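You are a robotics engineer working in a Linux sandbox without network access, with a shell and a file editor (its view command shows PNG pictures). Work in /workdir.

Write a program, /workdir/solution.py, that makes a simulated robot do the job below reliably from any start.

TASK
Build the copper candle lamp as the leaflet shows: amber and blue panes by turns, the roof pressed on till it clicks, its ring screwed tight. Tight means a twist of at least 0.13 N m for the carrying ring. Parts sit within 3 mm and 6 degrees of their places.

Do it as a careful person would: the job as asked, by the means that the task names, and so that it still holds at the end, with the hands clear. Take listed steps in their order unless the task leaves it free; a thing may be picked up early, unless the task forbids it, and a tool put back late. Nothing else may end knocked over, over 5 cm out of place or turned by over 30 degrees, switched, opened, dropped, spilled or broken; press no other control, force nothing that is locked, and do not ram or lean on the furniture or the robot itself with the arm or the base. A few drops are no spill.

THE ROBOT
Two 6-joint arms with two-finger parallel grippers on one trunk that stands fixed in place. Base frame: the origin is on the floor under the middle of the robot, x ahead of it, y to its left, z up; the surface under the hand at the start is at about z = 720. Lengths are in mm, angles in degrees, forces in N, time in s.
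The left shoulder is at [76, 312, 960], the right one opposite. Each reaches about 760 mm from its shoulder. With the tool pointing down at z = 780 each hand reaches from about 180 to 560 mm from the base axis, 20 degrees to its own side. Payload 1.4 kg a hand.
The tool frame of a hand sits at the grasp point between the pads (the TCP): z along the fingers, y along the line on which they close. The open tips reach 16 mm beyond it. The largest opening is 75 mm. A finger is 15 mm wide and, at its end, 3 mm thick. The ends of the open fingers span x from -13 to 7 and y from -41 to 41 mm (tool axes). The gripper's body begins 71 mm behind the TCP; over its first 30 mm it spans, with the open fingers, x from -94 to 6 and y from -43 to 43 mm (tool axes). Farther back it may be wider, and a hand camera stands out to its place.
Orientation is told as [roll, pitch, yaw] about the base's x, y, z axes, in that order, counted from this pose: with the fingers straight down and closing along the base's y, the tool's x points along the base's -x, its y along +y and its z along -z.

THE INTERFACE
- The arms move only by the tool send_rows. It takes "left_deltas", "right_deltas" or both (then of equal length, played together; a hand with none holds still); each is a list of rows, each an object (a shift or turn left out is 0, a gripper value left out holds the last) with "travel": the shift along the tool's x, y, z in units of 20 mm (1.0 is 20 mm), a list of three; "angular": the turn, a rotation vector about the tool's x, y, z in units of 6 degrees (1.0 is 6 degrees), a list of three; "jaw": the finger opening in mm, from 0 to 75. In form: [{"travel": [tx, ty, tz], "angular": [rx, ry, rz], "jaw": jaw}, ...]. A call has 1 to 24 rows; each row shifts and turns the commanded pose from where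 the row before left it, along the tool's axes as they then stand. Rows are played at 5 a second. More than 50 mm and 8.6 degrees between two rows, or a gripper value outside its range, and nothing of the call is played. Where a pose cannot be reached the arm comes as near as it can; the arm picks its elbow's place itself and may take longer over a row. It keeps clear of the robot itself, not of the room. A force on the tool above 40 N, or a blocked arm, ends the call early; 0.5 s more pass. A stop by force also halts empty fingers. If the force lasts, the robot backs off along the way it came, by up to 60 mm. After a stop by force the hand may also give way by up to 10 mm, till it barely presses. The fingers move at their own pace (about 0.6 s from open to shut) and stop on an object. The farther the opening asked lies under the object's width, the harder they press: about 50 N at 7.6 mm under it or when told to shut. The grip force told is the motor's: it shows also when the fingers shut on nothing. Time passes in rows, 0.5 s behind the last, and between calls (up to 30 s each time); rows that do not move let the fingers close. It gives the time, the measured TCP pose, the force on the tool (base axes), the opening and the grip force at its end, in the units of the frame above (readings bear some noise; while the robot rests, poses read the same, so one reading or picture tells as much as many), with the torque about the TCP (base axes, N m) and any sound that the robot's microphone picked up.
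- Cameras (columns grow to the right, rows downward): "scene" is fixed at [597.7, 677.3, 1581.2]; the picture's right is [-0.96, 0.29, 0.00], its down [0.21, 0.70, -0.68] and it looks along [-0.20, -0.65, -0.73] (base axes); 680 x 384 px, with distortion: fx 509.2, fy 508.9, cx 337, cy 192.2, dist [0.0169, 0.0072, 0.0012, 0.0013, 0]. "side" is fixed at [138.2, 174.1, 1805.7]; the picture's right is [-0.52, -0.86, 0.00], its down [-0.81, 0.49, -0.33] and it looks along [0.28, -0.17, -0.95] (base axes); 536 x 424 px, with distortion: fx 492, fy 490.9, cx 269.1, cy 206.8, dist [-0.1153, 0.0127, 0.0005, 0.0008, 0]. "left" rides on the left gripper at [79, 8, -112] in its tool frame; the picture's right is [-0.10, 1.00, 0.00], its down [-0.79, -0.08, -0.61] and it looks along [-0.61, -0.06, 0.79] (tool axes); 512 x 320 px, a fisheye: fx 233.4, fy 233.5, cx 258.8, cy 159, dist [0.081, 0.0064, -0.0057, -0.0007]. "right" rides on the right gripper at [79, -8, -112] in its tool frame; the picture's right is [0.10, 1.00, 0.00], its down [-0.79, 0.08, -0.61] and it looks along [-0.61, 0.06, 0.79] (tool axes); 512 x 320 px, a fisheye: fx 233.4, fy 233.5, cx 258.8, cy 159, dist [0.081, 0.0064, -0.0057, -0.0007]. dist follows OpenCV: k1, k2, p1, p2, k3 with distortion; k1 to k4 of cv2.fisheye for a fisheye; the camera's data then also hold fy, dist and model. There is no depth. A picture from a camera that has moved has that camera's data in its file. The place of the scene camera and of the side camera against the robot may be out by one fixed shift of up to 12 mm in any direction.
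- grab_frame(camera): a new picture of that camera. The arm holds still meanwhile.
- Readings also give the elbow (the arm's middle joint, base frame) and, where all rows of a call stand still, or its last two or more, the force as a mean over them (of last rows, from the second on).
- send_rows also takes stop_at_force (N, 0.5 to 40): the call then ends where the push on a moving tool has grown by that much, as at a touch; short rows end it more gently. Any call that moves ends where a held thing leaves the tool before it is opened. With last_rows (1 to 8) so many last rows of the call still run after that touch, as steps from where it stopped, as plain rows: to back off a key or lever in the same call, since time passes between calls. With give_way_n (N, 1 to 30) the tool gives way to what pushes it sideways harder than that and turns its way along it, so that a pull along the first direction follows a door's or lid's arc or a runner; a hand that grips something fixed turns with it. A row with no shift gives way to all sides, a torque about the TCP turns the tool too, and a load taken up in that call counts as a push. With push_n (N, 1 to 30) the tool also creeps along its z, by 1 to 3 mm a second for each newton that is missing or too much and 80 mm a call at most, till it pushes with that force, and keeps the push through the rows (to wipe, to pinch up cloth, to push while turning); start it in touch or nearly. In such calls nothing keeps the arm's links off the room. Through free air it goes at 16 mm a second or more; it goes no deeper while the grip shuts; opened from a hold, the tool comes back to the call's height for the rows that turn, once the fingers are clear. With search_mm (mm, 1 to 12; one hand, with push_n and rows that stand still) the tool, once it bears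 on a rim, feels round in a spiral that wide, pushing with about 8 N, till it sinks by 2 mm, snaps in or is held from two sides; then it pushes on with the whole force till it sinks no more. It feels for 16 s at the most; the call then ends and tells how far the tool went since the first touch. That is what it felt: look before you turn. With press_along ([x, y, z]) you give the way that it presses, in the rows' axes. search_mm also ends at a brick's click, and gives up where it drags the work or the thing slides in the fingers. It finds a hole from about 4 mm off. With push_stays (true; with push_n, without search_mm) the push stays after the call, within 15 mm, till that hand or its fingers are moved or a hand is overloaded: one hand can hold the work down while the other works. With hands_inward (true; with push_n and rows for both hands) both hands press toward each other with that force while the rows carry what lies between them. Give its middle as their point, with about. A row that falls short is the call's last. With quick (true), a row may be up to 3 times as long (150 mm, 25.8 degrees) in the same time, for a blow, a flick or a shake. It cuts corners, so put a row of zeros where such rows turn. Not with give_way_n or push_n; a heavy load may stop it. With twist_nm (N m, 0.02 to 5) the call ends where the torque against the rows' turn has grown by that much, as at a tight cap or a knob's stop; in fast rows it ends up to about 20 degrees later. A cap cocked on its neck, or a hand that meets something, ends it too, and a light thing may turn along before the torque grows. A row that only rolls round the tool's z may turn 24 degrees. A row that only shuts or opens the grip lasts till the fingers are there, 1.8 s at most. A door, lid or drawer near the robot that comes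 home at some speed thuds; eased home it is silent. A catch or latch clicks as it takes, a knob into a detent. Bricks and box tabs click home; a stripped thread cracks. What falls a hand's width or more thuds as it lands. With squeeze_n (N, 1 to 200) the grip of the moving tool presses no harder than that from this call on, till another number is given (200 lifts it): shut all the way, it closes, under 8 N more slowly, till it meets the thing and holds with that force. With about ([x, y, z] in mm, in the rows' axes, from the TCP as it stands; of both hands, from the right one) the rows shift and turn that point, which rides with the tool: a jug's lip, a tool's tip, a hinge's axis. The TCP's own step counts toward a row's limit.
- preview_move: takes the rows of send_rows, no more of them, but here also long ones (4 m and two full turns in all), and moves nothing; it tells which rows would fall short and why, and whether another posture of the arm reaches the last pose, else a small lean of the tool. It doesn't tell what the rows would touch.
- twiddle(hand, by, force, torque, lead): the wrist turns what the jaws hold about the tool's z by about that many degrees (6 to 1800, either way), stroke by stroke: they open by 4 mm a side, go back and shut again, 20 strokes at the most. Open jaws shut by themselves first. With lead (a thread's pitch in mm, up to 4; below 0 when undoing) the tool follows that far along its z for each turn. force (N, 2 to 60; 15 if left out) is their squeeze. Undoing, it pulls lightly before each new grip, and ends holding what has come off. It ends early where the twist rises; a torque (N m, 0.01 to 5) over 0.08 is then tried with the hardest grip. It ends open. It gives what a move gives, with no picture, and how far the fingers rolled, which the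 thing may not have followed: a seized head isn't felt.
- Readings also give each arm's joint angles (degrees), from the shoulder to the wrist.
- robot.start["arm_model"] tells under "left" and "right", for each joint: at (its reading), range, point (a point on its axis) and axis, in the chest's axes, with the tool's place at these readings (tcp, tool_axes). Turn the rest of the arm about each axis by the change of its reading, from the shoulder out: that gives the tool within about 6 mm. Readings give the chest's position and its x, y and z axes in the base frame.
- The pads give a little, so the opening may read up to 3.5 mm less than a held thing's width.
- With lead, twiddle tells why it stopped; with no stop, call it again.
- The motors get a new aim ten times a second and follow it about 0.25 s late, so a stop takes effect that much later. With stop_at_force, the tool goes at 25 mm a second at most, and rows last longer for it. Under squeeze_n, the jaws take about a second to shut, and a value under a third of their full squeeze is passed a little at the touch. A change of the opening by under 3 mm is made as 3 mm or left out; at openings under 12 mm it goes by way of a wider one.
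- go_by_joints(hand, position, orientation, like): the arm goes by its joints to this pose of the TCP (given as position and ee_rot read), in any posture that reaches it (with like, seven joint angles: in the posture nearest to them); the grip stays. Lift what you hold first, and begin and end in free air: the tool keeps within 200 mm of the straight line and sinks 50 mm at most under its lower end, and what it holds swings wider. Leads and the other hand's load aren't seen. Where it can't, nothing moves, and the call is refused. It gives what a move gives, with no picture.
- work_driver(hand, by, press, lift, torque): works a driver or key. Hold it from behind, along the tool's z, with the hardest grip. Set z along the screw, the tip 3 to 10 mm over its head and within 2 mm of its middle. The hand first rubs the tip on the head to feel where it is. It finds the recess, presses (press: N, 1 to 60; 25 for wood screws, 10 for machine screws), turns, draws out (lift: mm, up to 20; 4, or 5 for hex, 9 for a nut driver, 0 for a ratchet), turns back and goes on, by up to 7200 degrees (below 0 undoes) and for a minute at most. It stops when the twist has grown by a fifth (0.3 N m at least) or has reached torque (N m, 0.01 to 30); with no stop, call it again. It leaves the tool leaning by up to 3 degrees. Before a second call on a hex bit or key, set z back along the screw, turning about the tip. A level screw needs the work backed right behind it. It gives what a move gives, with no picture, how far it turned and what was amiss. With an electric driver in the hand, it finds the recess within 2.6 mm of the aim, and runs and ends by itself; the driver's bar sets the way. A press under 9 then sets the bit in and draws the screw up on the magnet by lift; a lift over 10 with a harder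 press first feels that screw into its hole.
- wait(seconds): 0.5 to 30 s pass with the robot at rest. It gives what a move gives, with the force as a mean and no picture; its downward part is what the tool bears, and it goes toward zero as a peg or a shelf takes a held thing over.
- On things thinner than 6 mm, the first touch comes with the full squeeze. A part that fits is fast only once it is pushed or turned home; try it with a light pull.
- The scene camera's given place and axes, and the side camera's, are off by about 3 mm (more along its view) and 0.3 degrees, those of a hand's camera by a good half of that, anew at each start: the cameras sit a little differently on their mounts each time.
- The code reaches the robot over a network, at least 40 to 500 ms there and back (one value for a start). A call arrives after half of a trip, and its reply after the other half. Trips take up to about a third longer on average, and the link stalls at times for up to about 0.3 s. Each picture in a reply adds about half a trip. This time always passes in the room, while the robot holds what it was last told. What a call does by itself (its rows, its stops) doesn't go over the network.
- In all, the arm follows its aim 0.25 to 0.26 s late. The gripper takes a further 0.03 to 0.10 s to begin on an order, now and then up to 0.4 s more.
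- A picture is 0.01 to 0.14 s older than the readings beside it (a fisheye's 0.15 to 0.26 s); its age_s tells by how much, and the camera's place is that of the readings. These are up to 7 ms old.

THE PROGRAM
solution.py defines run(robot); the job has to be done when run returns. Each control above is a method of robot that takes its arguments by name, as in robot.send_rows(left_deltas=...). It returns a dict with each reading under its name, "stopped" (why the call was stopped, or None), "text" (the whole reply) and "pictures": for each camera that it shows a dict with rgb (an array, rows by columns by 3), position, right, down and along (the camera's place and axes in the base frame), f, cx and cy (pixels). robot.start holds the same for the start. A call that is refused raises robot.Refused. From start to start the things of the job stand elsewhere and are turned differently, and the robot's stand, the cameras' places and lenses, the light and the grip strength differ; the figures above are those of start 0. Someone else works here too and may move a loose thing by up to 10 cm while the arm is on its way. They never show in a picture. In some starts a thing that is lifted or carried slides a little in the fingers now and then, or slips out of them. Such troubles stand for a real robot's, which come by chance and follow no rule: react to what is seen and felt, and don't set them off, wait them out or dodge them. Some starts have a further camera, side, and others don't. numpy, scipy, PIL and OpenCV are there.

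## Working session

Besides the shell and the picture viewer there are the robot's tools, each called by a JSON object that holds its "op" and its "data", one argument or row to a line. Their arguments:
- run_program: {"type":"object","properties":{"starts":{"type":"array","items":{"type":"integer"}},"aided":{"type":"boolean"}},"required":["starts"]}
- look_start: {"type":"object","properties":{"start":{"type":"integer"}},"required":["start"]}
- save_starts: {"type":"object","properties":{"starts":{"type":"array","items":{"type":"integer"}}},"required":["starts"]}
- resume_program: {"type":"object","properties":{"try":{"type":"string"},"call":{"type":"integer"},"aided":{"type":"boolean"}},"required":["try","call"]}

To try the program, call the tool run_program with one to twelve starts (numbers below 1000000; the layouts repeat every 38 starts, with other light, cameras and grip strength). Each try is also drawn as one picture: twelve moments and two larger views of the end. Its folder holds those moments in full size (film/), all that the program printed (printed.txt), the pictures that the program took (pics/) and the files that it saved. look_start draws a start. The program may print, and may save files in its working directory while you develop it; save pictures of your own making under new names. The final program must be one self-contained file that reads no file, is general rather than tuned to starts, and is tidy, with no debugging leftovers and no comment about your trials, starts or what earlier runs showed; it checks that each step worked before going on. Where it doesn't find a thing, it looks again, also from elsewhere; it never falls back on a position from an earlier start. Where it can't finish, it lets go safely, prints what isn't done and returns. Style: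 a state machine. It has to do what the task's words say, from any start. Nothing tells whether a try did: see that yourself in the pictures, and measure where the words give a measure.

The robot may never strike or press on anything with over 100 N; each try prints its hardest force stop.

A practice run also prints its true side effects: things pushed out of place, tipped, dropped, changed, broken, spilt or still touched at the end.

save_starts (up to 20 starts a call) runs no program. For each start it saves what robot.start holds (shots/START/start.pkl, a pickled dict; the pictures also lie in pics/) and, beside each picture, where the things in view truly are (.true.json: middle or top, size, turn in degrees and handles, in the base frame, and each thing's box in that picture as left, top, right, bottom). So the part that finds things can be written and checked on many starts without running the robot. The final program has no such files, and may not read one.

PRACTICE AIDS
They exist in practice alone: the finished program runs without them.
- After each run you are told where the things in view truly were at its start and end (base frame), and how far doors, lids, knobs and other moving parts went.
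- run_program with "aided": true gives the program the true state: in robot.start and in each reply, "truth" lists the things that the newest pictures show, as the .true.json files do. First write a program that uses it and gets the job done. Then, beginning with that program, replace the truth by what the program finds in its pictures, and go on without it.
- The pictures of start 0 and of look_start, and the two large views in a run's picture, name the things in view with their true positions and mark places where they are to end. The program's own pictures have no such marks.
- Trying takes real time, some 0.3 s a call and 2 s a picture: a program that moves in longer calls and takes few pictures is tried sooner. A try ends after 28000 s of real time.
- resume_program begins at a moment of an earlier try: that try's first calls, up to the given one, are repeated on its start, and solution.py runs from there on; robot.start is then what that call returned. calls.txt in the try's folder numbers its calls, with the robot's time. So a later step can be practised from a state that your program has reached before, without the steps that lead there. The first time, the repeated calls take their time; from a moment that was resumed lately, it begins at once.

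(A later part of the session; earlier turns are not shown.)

```bash
cd /workdir; ls; cat fn.sh; wc -l src/*.py lamp.py
```

```text
__pycache__
build.sh
cases.py
dbg.py
dev.py
dev_full.py
dev_resume.py
fitshape.py
fn.sh
lamp.py
lay.py
lg.sh
log.txt
mont.py
pic.py
pics
proxy.py
replay.py
resume.txt
runs
shots
sim0.py
sim1.py
sim2.py
solution.py
src
start0
t1.py
t10.py
t11.py
t12.py
t13.py
t2.py
t20.py
t21.py
t22.py
t23.py
t24.py
t25.py
t26.py
t27.py
t28.py
t3.py
t30.py
t31.py
t32.py
t4.py
t40.py
t41.py
t42.py
t43.py
t44.py
t45.py
t46.py
t47.py
t48.py
t49.py
t5.py
t50.py
t51.py
t52.py
t53.py
t6.py
t60.py
t61.py
t62.py
t63.py
t64.py
t65.py
t66.py
t67.py
t67b.py
t68.py
t7.py
t70.py
t71.py
t8.py
t80.py
t80lib.py
t81.py
t82.py
t83.py
t84.py
t85.py
t9.py
tiles.py
tmp
vcat.py
vis.py
r(){ awk -F'[][]' -v a=$2 -v b=$3 '$2>=a && $2<=b' /workdir/runs/$1/log.txt | grep -E "${4:-.}" | cut -c1-${5:-200}; }
   245 src/a_geometry.py
   209 src/b_shapes.py
   237 src/c_vision.py
   368 src/d_motion.py
   310 src/e_scout.py
   316 src/f_plan.py
   342 src/g_work.py
   151 src/h_job.py
  2178 lamp.py
  4356 total
```

```bash
cd /workdir; cat src/g_work.py
```

```text
# ---------------------------------------------------------------- handling the parts

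TIGHT = 0.25
CLICK = "snap"
WIGGLE = [(0, 0), (0, 2), (-1, 3), (1, 4), (-1.5, 5), (1.5, 6), (0, 6)]


def untwisted(shape, where, like):
    """For a round part, the same pose turned about its own axis to be nearest to another."""
    if shape not in (HOLDER, CANDLE):
        return where
    return where @ turn(z=bearing((inverse(where) @ like)[:3, 0]))


class Worker:
    """Carries the plans out, by sight and feel."""

    def __init__(self, job):
        self.scout, self.planner, self.things, self.sounds = job.scout, job.planner, job.room.things, job.sounds

    @property
    def frame(self):
        return self.things["frame"]

    # -- picking up and letting go

    def check_place(self, arm, name, again=False):
        """Sights a thing that the hand is making for; tells how far that moved its record."""
        thing, before = self.things[name], self.things[name].pose
        self.scout.sight(arm.look(), name, again=again)
        thing.pose = untwisted(thing.shape, thing.pose, before)
        return gap(before, thing.pose)[0]

    def close_in(self, arm, name, grip, tolerance):
        """Moves the hand, by sight, to a pose given in a thing's frame."""
        thing = self.things[name]
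        arm.nudge(thing.pose @ grip @ inverse(arm.pose))
        for _ in range(3):
            if self.check_place(arm, name, again=True) > 12:
                raise Lost(name)
            if np.linalg.norm((inverse(arm.pose) @ thing.pose @ grip)[:3, 3] * [0.7, 1, 0.6]) < tolerance:
                return
            arm.nudge(thing.pose @ grip @ inverse(arm.pose))

    def grasp(self, arm, name, grip):
        thing = self.things[name]
        handling = handling_of(thing)
        arm.other.park()
        arm.jaws(handling.gape)
        if thing.askew:
            self.scout.look_over(arm, name)
        arm.travel(thing.pose @ grip @ STANDOFF)
        self.check_place(arm, name, again=thing.askew)
        self.close_in(arm, name, grip @ shift(z=-22), 3)
        self.close_in(arm, name, grip, 1.8)
        if handling.dip:
            arm.glide(arm.aim @ shift(z=handling.dip), speed=20, rest=1)
        if not arm.close_on(handling):
            raise Lost(name)

    def pick(self, arm, name, grip):
        self.grasp(arm, name, grip)
        thing = self.things.pop(name)
        arm.hold(name, thing.pose)
        arm.glide(shift(z=handling_of(thing).lift) @ arm.aim, rest=1)
        self.scout.sight_held(arm.look(), arm, JUST_GRIPPED)

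    def hand_over(self, giver, meeting, grip):
        taker, handling = giver.other, HANDLING[giver.held.shape]
        taker.jaws(handling.gape)
        giver.travel(meeting)
        taker.travel(giver.held.pose @ grip @ STANDOFF)
        for back in (22, 0, 0):
            self.scout.sight_held(taker.look(), giver, FROM_OTHER_HAND)
            taker.nudge(giver.held.pose @ grip @ shift(z=-back) @ inverse(taker.pose))
        if not taker.close_on(handling):
            raise Trouble(f"the {taker.side} hand did not get hold of the {giver.held_name}")
        where = giver.held.pose
        taker.hold(giver.held_name, where if where[:3, 2] @ taker.pose[:3, 2] < 0 else where @ PANE_FLIP)
        giver.release(14)
        giver.glide(giver.aim @ STANDOFF, rest=1)
        self.scout.sight_held(giver.look(), taker, FROM_OTHER_HAND)

    def let_go(self, arm, place, parent=None):
        """Opens the fingers, draws the hand back and records the part at a place."""
        self.things[arm.held_name] = Thing(arm.held.shape, place, parent)
        arm.release()
        arm.glide(shift(z=30) @ arm.aim, rest=1)

    def set_down(self, arm, where):
        arm.travel(shift(z=30) @ where @ inverse(arm.held.place))
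        arm.nudge(shift(z=-2) @ where @ inverse(arm.held.pose))
        self.let_go(arm, where)

    def put_aside(self, arm):
        """Sets the held part down on a free spot of the table, the way it is nearest to resting, or a pane in the rack."""
        name, rack = arm.held_name, self.things["rack"]
        slots = [slot @ turn(z=yaw) for slot in self.scout.free_slots(name) for yaw in (0, 180)] if name in RACK_SLOTS else []
        where = self.planner.free_place(arm, settled(arm.held.shape, arm.held.pose), [rack.pose @ slot for slot in slots])
        if where is None:
            raise Trouble(f"there is no place for the {name}")
        self.set_down(arm, where)
        return name

    def inspect(self, arm):
        """Looks at the held part anew, with the bare table behind it; tells whether it may go on in this grip."""
        lowest = apply(arm.held.pose, arm.held.shape.hull)[:, 2].min()
        where = self.planner.free_place(arm, shift(z=TABLE + 60 - lowest) @ arm.held.pose)
        if where is None:
            return True
        arm.travel(where @ inverse(arm.held.place))
        return self.scout.sight_held(arm.look(), arm, JUST_GRIPPED).match > 0.5 and arm.held.shape is not CANDLE

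    def slide_frame(self, arm, grip, spot):
        self.grasp(arm, "frame", grip)
        handling, hand = HANDLING[FRAME], inverse(self.frame.pose) @ arm.aim
        way = [shift(z=handling.lift) @ between(self.frame.pose, spot, share) for share in np.linspace(0, 1, 5)] + [spot]
        stopped = arm.glide(*[where @ hand for where in way], speed=50, spin=15, rest=1)
        self.frame.pose = arm.aim @ inverse(hand)
        arm.release(20)
        arm.glide(shift(z=30) @ arm.aim, rest=1)
        if stopped:
            raise Lost("frame")
        self.scout.sight(arm.look(), "frame")

    def back_off(self, arm):
        """Lifts a hand, and what it holds, clear of the work."""
        arm.resume()
        height = 40
        if not arm.held:
            arm.release(12)
        elif np.linalg.norm((arm.held.centre - self.frame.centre)[:2]) < 100:
            lowest = apply(arm.held.pose, arm.held.shape.hull)[:, 2].min()
            height = max(TABLE + self.frame.shape.height + 25 - lowest, 10)
        heights = [z for z in np.linspace(0, height, 9)[1:] if arm.margin(shift(z=z) @ arm.pose) > 0]
        if heights and not arm.parked:
            arm.glide(shift(z=heights[-1]) @ arm.aim, rest=1)

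    # -- putting in

    def watch(self, arm, part=True, frame=True, again=True):
        """Sights the held part and the frame in one picture; the roof hides the frame from its own hand."""
        observed = arm.held.shape is ROOF
        view = (arm.other if observed else arm).look()
        if part and self.scout.sight_held(view, arm, FROM_OTHER_HAND if observed else UNMOVED).match < 0.2:
            raise Trouble(f"the {arm.held_name} does not show as it was held")
        if frame:
            self.scout.sight(view, "frame", again=again)
        if arm.held.shape is CANDLE:
            self.scout.sight_across(view, arm)
            self.scout.sight_cup(view)

    def offset(self, arm, place):
        return (inverse(self.frame.pose) @ arm.held.pose)[:3, 3] - place[:3, 3]

    def align(self, arm, place, tolerance, **watched):
        """Brings the held part to a place in the lamp, by sight; only the first move may go down."""
        for attempt in range(6):
            goal = untwisted(arm.held.shape, self.frame.pose @ place, arm.held.pose)
            too_high = max(arm.held.pose[2, 3] - goal[2, 3], 0) if attempt else 0
            arm.nudge(shift(z=too_high) @ goal @ inverse(arm.held.pose))
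            self.watch(arm, **watched)
            if np.linalg.norm(self.offset(arm, place)[:2]) < tolerance:
                return

    @staticmethod
    def post_observer(arm, target, leans):
        """Sets the other hand where its camera sees a point from the side."""
        observer, across = arm.other, arm.pose[:3, 1]

        def merit(tool):
            sight = target - apply(tool, observer.eye)
            square = abs(unit(sight) @ across) + unit(sight)[2] - abs(unit(sight) @ tool[:3, 1]) / 3
            return square - np.linalg.norm(sight) / 300 + min(observer.margin(tool), 20) / 100

        spots = [tool for distance in (220, 260, 310, 370) for tool in observer.viewpoints(target, distance, leans, (-0.5, -0.25, 0, 0.25, 0.5))]
        observer.travel(*sorted(spots, key=merit, reverse=True)[:12:2])

    def carry(self, arm, seats):
        """Takes the held part to above the best of its seats; returns that seat."""
        handling, grip = HANDLING[arm.held.shape], inverse(arm.held.place)
        rate = self.planner.rate_place(arm, arm.held_name)
        seat = max(seats, key=lambda seat: rate(grip, seat))
        if rate(grip, seat) <= 0:
            raise Awkward(f"the {arm.held_name} can't be put in as it is held")
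        arm.other.park()
        arm.travel(shift(z=handling.hover) @ self.frame.pose @ seat @ grip)
        return seat

    def fit_inside(self, arm, seat):
        """Lowers the holder or the candle between the posts and presses it into its seat, if need be nearer or farther."""
        handling = HANDLING[arm.held.shape]
        self.watch(arm, part=False, again=False)
        self.align(arm, shift(z=handling.hover) @ seat, 3, part=False)
        to_camera = unit((inverse(self.frame.pose) @ arm.pose)[:3, 0] * [1, 1, 0])
        for nearer, feel in ((0.3, {}), (1.8, {}), (-1.3, {}), (0.8, {"search_mm": 3})):
            for height, tolerance in ((22, 2.5), (6, 1.0)):
                self.align(arm, shift(*nearer * to_camera + (handling.entry + height) * UP) @ seat, tolerance, part=False)
            arm.press(6, rows=10, **feel)
            self.watch(arm, part=False)
            if np.all(np.abs(self.offset(arm, seat)) < [8, 8, handling.entry / 2]):
                return self.let_go(arm, seat, self.frame)
            arm.lift_off()
        raise Trouble(f"the {arm.held_name} does not go into its seat")

    def probe_grooves(self, arm, seat, way):
        """Moves a pane by (aside, depth) steps, counted from the posts' tops; tells whether it has followed them in."""
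        entry, across = HANDLING[arm.held.shape].entry, arm.held.pose[:3, 1]
        height = self.offset(arm, seat)[2] - entry
        arm.glide(*[shift(*(aside * across - (height + depth) * UP)) @ arm.aim for aside, depth in way], speed=15, rest=2)
        self.watch(arm)
        beside, _, height = inverse(seat)[:3, :3] @ self.offset(arm, seat)
        return abs(beside) < 3 and entry - height > 0.75 * way[-1][1] - 2

    def fit_pane(self, arm, seat):
        """Finds the grooves with the pane's lower corners, lowers it as far as the fingers allow and lets it slide home."""
        name, handling = arm.held_name, HANDLING[arm.held.shape]
        self.watch(arm, again=False)
        for beside in (0, 0, 1.2, -1.2, 0, 0):
            self.align(arm, shift(z=handling.entry + 5) @ seat @ shift(x=beside), 1.0)
            start = arm.aim
            if all(self.probe_grooves(arm, seat, way) for way in (WIGGLE, [(0, 15)])):
                break
            arm.glide(start, shift(z=18) @ start, speed=30, rest=1)
            self.watch(arm)
        else:
            raise Trouble(f"the {name} does not find its grooves")
        lowest = drop_height(arm.held.shape, seat @ inverse(arm.held.place))
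        for height in (lowest / 2 + 47, lowest):
            arm.nudge(self.frame.pose @ shift(z=height) @ seat @ inverse(arm.held.pose))
            if self.offset(arm, seat)[2] > height + 10:
                raise Trouble(f"the {name} does not run down its grooves")
        self.let_go(arm, seat, self.frame)
        if not self.scout.shows_seated(arm.look(), self.things[name]):
            raise Lost(name)

    def fit_roof(self, arm, seat):
        """Lowers the roof until its skirt goes over the posts."""
        handling = HANDLING[ROOF]
        self.post_observer(arm, apply(self.frame.pose, seat[:3, 3]), (35, 45, 55))
        self.watch(arm, again=False)
        for _ in range(4):
            self.align(arm, shift(z=handling.entry + 14) @ seat, 2)
            self.align(arm, shift(z=handling.entry + 4) @ seat, 1.2, frame=False)
            arm.press(5, search_mm=4)
            self.watch(arm, frame=False)
            if self.offset(arm, seat)[2] < 5:
                break
            arm.lift_off()
        else:
            raise Trouble("the roof does not go over the posts")
        self.let_go(arm, seat, self.frame)
        self.frame.shape = ROOFED_FRAME
        del self.things["roof"]

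    def press_roof(self, arm, grip):
        """Presses on the knob, harder and harder, until the roof clicks; else takes the roof off again."""
        self.grasp(arm, "frame", grip)
        start = arm.aim
        for _ in range(20):
            force = np.array(arm.reading("force"))
            if CLICK in self.sounds or force[2] > 34:
                break
            arm.glide(shift(*0.5 * force[:2], -2.5) @ arm.aim, rest=2)
        arm.glide(start, speed=30, rest=1)
        if CLICK not in self.sounds:
            self.frame.shape = FRAME
            arm.hold("roof", self.frame.pose @ shift(z=ROOF_SEAT))
            raise Trouble("the roof does not click")
        arm.release(20)
        arm.glide(shift(z=40) @ arm.aim, rest=1)
        self.scout.sight(arm.look(), "frame")

    # -- the ring

    def measure_ring(self, arm):
        """Takes the held ring's place over the stud from the side, and the lamp's from the hand's own camera."""
        view = arm.other.look()
        self.scout.sight_held(view, arm, FROM_OTHER_HAND)
        self.scout.sight(view, "frame")
        seen = inverse(self.frame.pose) @ arm.held.pose
        view = arm.look()
        self.scout.sight(view, "frame")
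        place = inverse(arm.pose) @ self.frame.pose @ seen
        lean = np.degrees(np.arctan2(place[0, 2], place[2, 2]))
        arm.held.place = shift(place[0, 3], 0, place[2, 3]) @ turn(y=lean) @ turn(z=0 if place[1, 1] > 0 else 180)
        self.scout.sight_across(view, arm)

    def fit_ring(self, arm, seat):
        """Sets the ring on the stud and gives it its first turn."""
        handling = HANDLING[RING]
        self.post_observer(arm, apply(self.frame.pose, seat[:3, 3]), (15, 25, 35, 45))
        self.measure_ring(arm)
        for feel in ({}, {"search_mm": 3}, {"search_mm": 3}, {"search_mm": 4}):
            self.align(arm, shift(z=handling.entry + 10) @ seat, 2)
            self.measure_ring(arm)
            self.align(arm, shift(z=handling.entry + 3) @ seat, 1.0)
            arm.press(4, rows=8, **feel)
            place = self.scout.ring_on_stud(arm.look(), arm.held.pose)
            if place is not None and place[2, 3] < THREAD_START + 1.5:
                break
            arm.lift_off(18)
        else:
            raise Trouble("the ring does not go on the stud")
        arm.other.park()
        self.things["ring"] = Thing(RING, place, self.frame)
        arm.held = arm.held_name = None
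        self.turn_ring(arm, handling, FIRST_STROKE)

    def check_ring(self, arm, turned=0):
        if not self.scout.sight_ring(arm.look(), turned):
            raise Lost("ring")

    def grip_ring(self, arm, handling, grip):
        ring = self.things["ring"]
        arm.other.park()
        arm.jaws(handling.gape)
        arm.travel(shift(z=handling.lift) @ ring.pose @ grip)
        for _ in range(2):
            self.check_ring(arm)
            if gap(ring.pose @ grip, arm.pose)[1] > 20:
                raise Trouble("the ring is not turned as it was")
            arm.nudge(ring.pose @ grip @ inverse(arm.pose))
        if not arm.close_on(handling):
            raise Trouble("the fingers did not close on the ring")

    def turn_ring(self, arm, handling, angle):
        """Gives the ring a stroke; tells whether it is snug, as it resists, and tight, as it takes the whole lamp along."""
        ring, yaw = self.things["ring"], bearing(self.frame.pose[:3, 0])
        gone = arm.twist(ring.pose[:3, 3], angle, 5, twist_nm=0.2)
        snug = bool(arm.job.reply["stopped"])
        if gone < angle - 10 and handling is not RING_BY_RIM:
            gone += arm.twist(ring.pose[:3, 3], min(25, angle - gone), 2.5)
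        torque = arm.reading("ft_torque")[2]
        ring.place = ring.place @ turn(z=-gone)
        arm.jaws(handling.gape)
        arm.glide(shift(z=handling.lift) @ arm.aim, rest=1)
        self.check_ring(arm, min(gone, 44))
        taken_along = 8 < (yaw - bearing(self.frame.pose[:3, 0])) % 60 < 52
        return snug, handling is not RING_BY_RIM and torque > TIGHT and taken_along and ring.place[2, 3] < THREAD_START - 1
```

```bash
cd /workdir; cat src/d_motion.py
```

```text
# ---------------------------------------------------------------- keeping clear

FINGER_EDGE = [(16, -8), (8, -15), (0, -22), (-10, -30), (-20, -40), (-30, -52), (-40, -70), (-50, -94)]
FINGER = np.array([(x, y, z) for z, back in FINGER_EDGE for y in (0, 3 + 0.28 * (16 - z))
                   for x in np.linspace(back, 6, int((6 - back) / 11) + 2)])
HAND_BODY = np.vstack([np.c_[lattice(np.linspace(-78, -10, 4), np.linspace(-30, 30, 4), (-80,)), np.full(16, 18)],
                       [(-44, 0, -115, 32), (-44, 0, -145, 32), (10, 0, -110, 22), (45, 0, -115, 22),
                        (80, -10, -120, 24), (80, 10, -120, 24)]])
PAD, TIP = np.array([-3.0, 0.0, 7.0]), np.array([-1.0, 0.0, 16.0])
OPEN = 75.0
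TRAIL = 2.0
WRIST_GUARD = 27.0
TRUNK = [block((-500, 160), (-450, 450), (850, 895)), block((-500, 130), (-450, 450), (0, 895))]
BODY_GUARD = [block((-500, 176), (-450, 450), (850, 900))] + [cylinder(70, 900, 1040, x, y) for x, y, _ in SHOULDER.values()]


def hand_spheres(tool, opening, load=None):
    """Centres and radii of spheres that cover a hand and its load."""
    finger = FINGER + [0, opening / 2, 0]
    bare = np.vstack([finger, finger * [1, -1, 1]] + ([apply(load.place, load.shape.hull)] if load else []))
    return apply(tool, np.vstack([HAND_BODY[:, :3], bare])), np.r_[HAND_BODY[:, 3], np.zeros(len(bare))]


def spheres_apart(one, other):
    """The gap between two sets of spheres; all but the fingers are to keep some room to spare."""
    sizes = one[1][:, None] + other[1]
    return (cdist(one[0], other[0]) - sizes - 12 * (sizes > 0)).min()


def solids_gauge(groups):
    """A function that gives each point's distance to the nearest of some (pose, solids) groups."""
    frames = np.array([inverse(where) for where, solids in groups for _ in solids])
    solids = np.vstack([solids for _, solids in groups])
    turns, shifts = frames[:, :3, :3].transpose(0, 2, 1), frames[:, None, :3, 3]
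    return lambda points: solid_distances(points @ turns + shifts, solids).min(0)


def settled(shape, where):
    """The nearest pose in which a shape rests on the table."""
    rests = [rest @ turn(z=yaw) for rest, _ in shape.rests for yaw in (0, 180)]
    rest = max(rests, key=lambda rest: rest[2, :3] @ where[2, :3])
    turned = (where @ inverse(rest))[:2, :2]
    level = turn(z=np.degrees(np.arctan2(turned[1, 0] - turned[0, 1], turned.trace()))) @ rest
    return shift(*(apply(where, shape.centre) - apply(level, shape.centre))[:2], TABLE) @ level


class Thing:
    """A shape at a place, which counts from the thing that it sits in, if any."""

    def __init__(self, shape, place, parent=None):
        self.shape, self.place, self.parent = shape, place, parent

    @property
    def pose(self):
        return self.parent.pose @ self.place if self.parent else self.place

    @pose.setter
    def pose(self, where):
        self.place = inverse(self.parent.pose) @ where if self.parent else where

    @property
    def centre(self):
        return apply(self.pose, self.shape.centre)

    @property
    def askew(self):
        """A pane that stands in no slot may have come to rest in any way."""
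        return self.shape in PANE.values() and self.parent is None

    @property
    def lying(self):
        return self.askew or tilt(self.pose) > 45


class Room:
    """What is known to stand on the table, and the bounds of the space that is known to be free."""

    def __init__(self):
        self.things, self.missing = {}, set()
        self.right, self.left, self.front, self.back = -305.0, 400.0, 360.0, 560.0
        self.top = TABLE + POST_TOP + 10

    def add(self, name, thing):
        """Records a thing; the table is free round it."""
        self.things[name], outline = thing, apply(thing.pose, thing.shape.hull)
        self.right = min(self.right, thing.centre[1] - 85, outline[:, 1].min() - 15)
        self.left = max(self.left, outline[:, 1].max() + 80)
        self.back = max(self.back, outline[:, 0].max())

    def gauge(self, ignore=()):
        """A function that gives each point's distances to the nearest bound and to the nearest thing."""
        sides = [block((170, 2000), (-2000, self.right), (0, 2000)), block((180, 2000), (self.left, 2000), (0, TABLE + 160))]
        table = [] if "table" in ignore else [block((170, 2000), (-2000, 2000), (0, self.top))]
        leaflet = shift(self.back, 0, TABLE) @ turn(y=33), [block((0, 500), (-2000, 2000), (-50, 340))]
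        things = [(thing.pose, thing.shape.solids) for name, thing in self.things.items() if name not in ignore]
        gauges = solids_gauge([(np.eye(4), sides + table), leaflet]), solids_gauge([(np.eye(4), TRUNK), *things])
        return lambda points: np.array([distances(points) for distances in gauges])


class Arm:
    """One arm, commanded in calibrated poses.

    The first joint has play: play is how far its motor stands ahead of the arm, lead how far it is aimed ahead.
    mishaps are the poses at which something went wrong lately.
    """

    def __init__(self, job, side):
        self.job, self.side = job, side
        self.held = self.held_name = self.held_width = None
        self.play = self.lead = 0.0
        self.aim_joints, self.mishaps = self.joints, []

    def reading(self, name):
        return self.job.reply[f"{self.side}_{name}"]

    @property
    def joints(self):
        joints = solve_joints(self.side, read_pose(self.job.reply, self.side))
        joints[0] -= self.play
        return joints

    @property
    def pose(self):
        return self.job.calibration.tool(self.side, self.joints)

    @property
    def aim(self):
        return self.job.calibration.tool(self.side, self.aim_joints)

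    @property
    def other(self):
        return self.job.arms["left" if self.side == "right" else "right"]

    def joints_for(self, tool):
        return self.job.calibration.joints_for(self.side, tool)

    def margin(self, *tools):
        return min(joint_margin(self.joints_for(tool)) for tool in tools)

    def spheres(self, joints, opening, load=None):
        """Centres and radii of spheres that cover the arm, its hand and the load."""
        links, tool = arm_chain(self.side, joints + self.job.calibration.errors(self.side)[:6] + sag(joints))
        links = np.vstack([np.linspace(links[0], links[1], 5)[2:], np.linspace(links[1], links[2], 8)[1:], links[3:]])
        centres, radii = hand_spheres(tool, opening, load)
        return np.vstack([links, centres]), np.r_[np.full(len(links), 34.0), radii]

    def gauge(self, opening=None, load=None, ignore=(), alone=False):
        """A function that gives the free space to the bounds, the things and the robot at given joint angles.

        Alone, the other arm is parked. The robot keeps its wrists well apart and its hands off its body, so these count with more room.
        """
        opening = self.reading("opening") if opening is None else opening
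        distances, guard, other = self.job.room.gauge(ignore), solids_gauge([(np.eye(4), BODY_GUARD)]), self.other
        centres, radii = other.spheres(other.joints_for(other.parking) if alone else other.joints, OPEN, other.held)
        keep = (radii > 0) | (np.arange(len(radii)) % 5 == 0)
        centres, radii = centres[keep], radii[keep]
        hand, hand_sizes = hand_spheres(np.eye(4), opening)

        def free_space(joints):
            points, sizes = self.spheres(joints, opening, load)
            to_arm = cdist(points, centres) - radii - sizes[:, None] - 15
            to_wrists = to_arm - WRIST_GUARD * (radii > 30) - WRIST_GUARD * (sizes > 30)[:, None]
            to_body = guard(apply(forward(self.side, joints), hand)) - hand_sizes
            return np.r_[(distances(points) - sizes).min(1), min(to_arm.min(), max(min(to_wrists.min(), to_body.min()), 0))]
        return free_space

    def shuns(self, tool):
        """How near a pose is to that of a mishap, from 0 to 1."""
        return max((ramp(sum(gap(tool, mishap)), 45, 15) for mishap in self.mishaps), default=0)

    # -- moving

    def resume(self):
        """Lets the next move count from where the arm is instead of where it was aimed."""
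        self.aim_joints, self.lead = self.joints, self.play

    def follow(self, path, **options):
        """Plays a list of joint angles, one row each; returns why it stopped, if it did."""
        for first in range(0, len(path), 24):
            motors = [self.aim_joints + np.eye(6)[0] * self.lead]
            for joints in path[first:first + 24]:
                if abs(joints[0] - self.aim_joints[0]) > 0.01:
                    self.lead = np.copysign(HEADING_PLAY, joints[0] - self.aim_joints[0])
                self.aim_joints = joints
                motors.append(joints + np.eye(6)[0] * self.lead)
            tools = [forward(self.side, joints) for joints in motors]
            steps = [inverse(a) @ b for a, b in zip(tools, tools[1:])]
            rows = [{"travel": list(step[:3, 3] / 20), "angular": list(turn_vector(step) / 6)} for step in steps]
            stopped = self.send(rows, [joints[0] for joints in motors], **options)
            if stopped:
                return stopped
        return None

    def send(self, rows, headings=(), **options):
        heading, self.play = self.joints[0], 0.0
        self.job.reply = self.job.robot.send_rows(**{self.side + "_deltas": rows}, **options)
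        self.job.sounds.update(re.findall("[a-z]+", self.job.reply.get("heard") or ""))
        stopped = self.job.reply["stopped"] or next((key for key in self.job.reply if "out of reach" in key), None)
        motor = self.joints[0]
        for passed in [] if stopped else [each for each in headings if abs(each - motor) > 0.5]:
            heading = np.clip(heading, passed - HEADING_PLAY, passed + HEADING_PLAY)
        self.play = np.clip(motor - heading, -HEADING_PLAY, HEADING_PLAY)
        if stopped:
            self.resume()
            self.other.resume()
        self.check_hold()
        return stopped

    def glide(self, *goals, speed=60.0, spin=25.0, rest=0, **options):
        """Moves on straight lines from the last aim through the goals."""
        path, last = [], self.aim
        for goal in goals:
            length, angle = gap(last, goal)
            count = int(np.ceil(max(5 * length / speed, 5 * angle / spin, 1)))
            path += [self.joints_for(between(last, goal, (k + 1) / count)) for k in range(count)]
            last = goal
        if min(joint_margin(joints) for joints in path) < min(0, joint_margin(self.aim_joints)) - 1.5:
            raise Trouble(f"the {self.side} arm can't reach along its line")
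        return self.follow(path + path[-1:] * rest, **options)

    def stretch(self, a, b, step, angle):
        """Joint angles from a to b, with the hand's points at most a step apart."""
        ends = [forward(self.side, a + share * (b - a)) for share in np.linspace(0, 1, 7)]
        length, turned = np.max([gap(p, q) for p, q in zip(ends, ends[1:])], axis=0) * 6.3
        count = int(np.ceil(max(length / step, turned / angle, 1)))
        return [a + (b - a) * (k + 1) / count for k in range(count)]

    def route(self, goal, free_space, wanted):
        """Corner points (joint angles) of a free way to the goal: straight, or up and over; None if there is none."""
        start, end = self.joints, self.joints_for(goal)
        ends = [(forward(self.side, joints), free_space(joints) - 1.5) for joints in (start, end)]
        shunned, verdicts = max(0.3, self.shuns(self.pose), self.shuns(goal)) + 0.1, {}

        def free(joints):
            tool = forward(self.side, joints)
            needed = np.min([room + 0.1 * max(sum(gap(tool, at)) - 15, 0) for at, room in ends], axis=0)
            return np.all(free_space(joints) >= np.minimum(needed, wanted)) and self.shuns(tool) < shunned

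        def passable(a, b):
            key = (tuple(a), tuple(b))
            if key not in verdicts:
                steps = self.stretch(a, b, 10, 4)
                verdicts[key] = all(free(joints) for joints in steps[::4] + steps)
            return verdicts[key]

        def corners(joints):
            tool = forward(self.side, joints)
            inward = unit((SHOULDER[self.side] - tool[:3, 3]) * [1, 1, 0])
            moves = [up * UP + back * inward + aside * np.cross(UP, inward) for up in (30, 70, 120, 180, 240)
                     for back in (0, 40, 90, 150) for aside in (0, -70, 70)]
            found = [solve_joints(self.side, shift(*move) @ tool) for move in moves]
            return [joints] + [each for each in found if joint_margin(each) > 1.5]

        def length(way):
            return sum(np.linalg.norm((b - a) * [1, 1, 1, 0.5, 0.5, 0.3]) + 3 * np.any(a != b) for a, b in zip(way, way[1:]))

        if passable(start, end):
            return [start, end]
        ways = sorted(([start, a, b, end] for a in corners(start) for b in corners(end)), key=length)
        neutral = np.array([-25.0 * np.sign(SHOULDER[self.side][1]), 0, 85, 70, 0, 0])
        ways = ways[:600] + [[start, a, neutral, b, end] for _, a, b, _ in ways[:600]]
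        for way in ways:
            legs = list(zip(way, way[1:]))
            if all(passable(a, b) for a, b in legs[:1] + legs[:0:-1]):
                return way
        return None

    def travel(self, *goals):
        """Goes to the first of some poses to which there is a free way."""
        free_space = self.gauge(load=self.held)
        way = next(filter(None, (self.route(goal, free_space, wanted) for wanted in (22, 10) for goal in goals)), None)
        if way is None:
            raise Trouble(f"the {self.side} arm finds no free way")
        step, angle = (22, 6) if self.held else (32, 7.5)
        path = [joints for a, b in zip(way, way[1:]) for joints in self.stretch(a, b, step, angle)]
        self.resume()
        if self.follow(path + path[-1:]):
            raise Trouble(f"the {self.side} arm was stopped on its way")

    @property
    def parking(self):
        """Where the hand is out of the other's way, as far out as the room allows."""
        at = np.array([290, 370 if self.side == "left" else max(self.job.room.right + 80, -350), 1030])
        return tool_pose(at, bearing(at - SHOULDER[self.side]), 10)

    @property
    def parked(self):
        return gap(self.pose, self.parking)[0] < 25

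    def park(self):
        if not self.parked:
            self.travel(self.parking)

    def press(self, force, rows=2, **options):
        """Pushes straight down; with search_mm it feels round for the way in."""
        self.send([{}] * rows, push_n=force, press_along=list(-self.pose[2, :3]), **options)
        self.resume()

    def lift_off(self, height=25):
        """Rises from what the hand has pressed on; only in free air does it show where the arm is aimed."""
        self.glide(shift(z=height) @ self.aim, rest=1)
        self.resume()

    def nudge(self, move, speed=45.0):
        """Makes a move (base frame); a short one counts from the aim, which friction holds a little off the hand."""
        short = max(gap(move @ self.pose, self.pose)[0], gap(self.aim, self.pose)[0]) < 10
        if self.glide(between(self.aim, move @ self.aim, 0.7) if short else shift(z=-TRAIL) @ move @ self.pose, speed=speed, rest=2):
            raise Trouble(f"the {self.side} arm was stopped")

    def twist(self, axis, angle, step, **options):
        """Turns clockwise about an upright axis while pressing lightly down; tells how far it went."""
        self.resume()
        start = self.pose
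        path = [self.joints_for(turn_about(axis, (0, 0, -each)) @ start) for each in np.arange(step, angle + 0.1, step)]
        self.follow(path, push_n=4, press_along=list(-start[2, :3]), **options)
        self.resume()
        return -turn_vector(self.pose @ inverse(start))[2]

    # -- gripping

    def jaws(self, opening, squeeze=200):
        self.send([{"jaw": float(opening)}], squeeze_n=squeeze)
        return self.reading("opening")

    def close_on(self, handling):
        """Shuts the fingers; tells whether they stopped at the part's width."""
        return -min(5, handling.width / 2) < self.jaws(0, handling.squeeze) - handling.width < 3

    def hold(self, name, where):
        """Records a part as held; the fingers have brought its axis to their middle."""
        place = inverse(self.pose) @ where
        on_axis = apply(place, apply(inverse(place), PAD) * UP)
        self.held = Thing(SHAPES[name], shift(y=-on_axis[1]) @ place, self)
        self.held_name, self.held_width = name, self.reading("opening")

    def release(self, by=10):
        self.held = self.held_name = None
        self.jaws(min(self.reading("opening") + by, OPEN))
        self.resume()

    def check_hold(self):
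        """Notices a part that has left the fingers, and records it as missing below the hand."""
        if self.held and self.reading("opening") < max(self.held_width - 6, self.held_width / 2):
            name, room = self.held_name, self.job.room
            room.things[name] = Thing(self.held.shape, settled(self.held.shape, self.held.pose))
            room.missing.add(name)
            self.held = self.held_name = None
            raise Trouble(f"the {name} has slipped out of the fingers")

    # -- looking

    def look(self):
        picture = self.job.robot.grab_frame(camera=self.side)["pictures"][self.side]
        return View(self.side, picture, self.job.calibration, self.play)

    @property
    def eye(self):
        """The camera's place in the tool's frame."""
        return self.job.calibration.mount(self.side)[:3, 3]

    def viewpoints(self, target, distance, leans=(0, 10, 20, 30, 40), asides=(0,)):
        """Free poses from which the camera sees a point past the fingertips, in the picture's middle or aside."""
        free_space, line = self.gauge(load=self.held), bearing(target - SHOULDER[self.side])
        tools = [tool_pose(target, line + yaw, lean) @ shift(*-self.eye - distance * unit(np.array([-0.35, aside, 0.937])))
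                 for yaw, lean, aside in itertools.product(range(-90, 91, 15), leans, asides)]
        return [tool for tool in tools if self.margin(tool) > 3 and free_space(self.joints_for(tool)).min() > 20 and not self.shuns(tool)]
```

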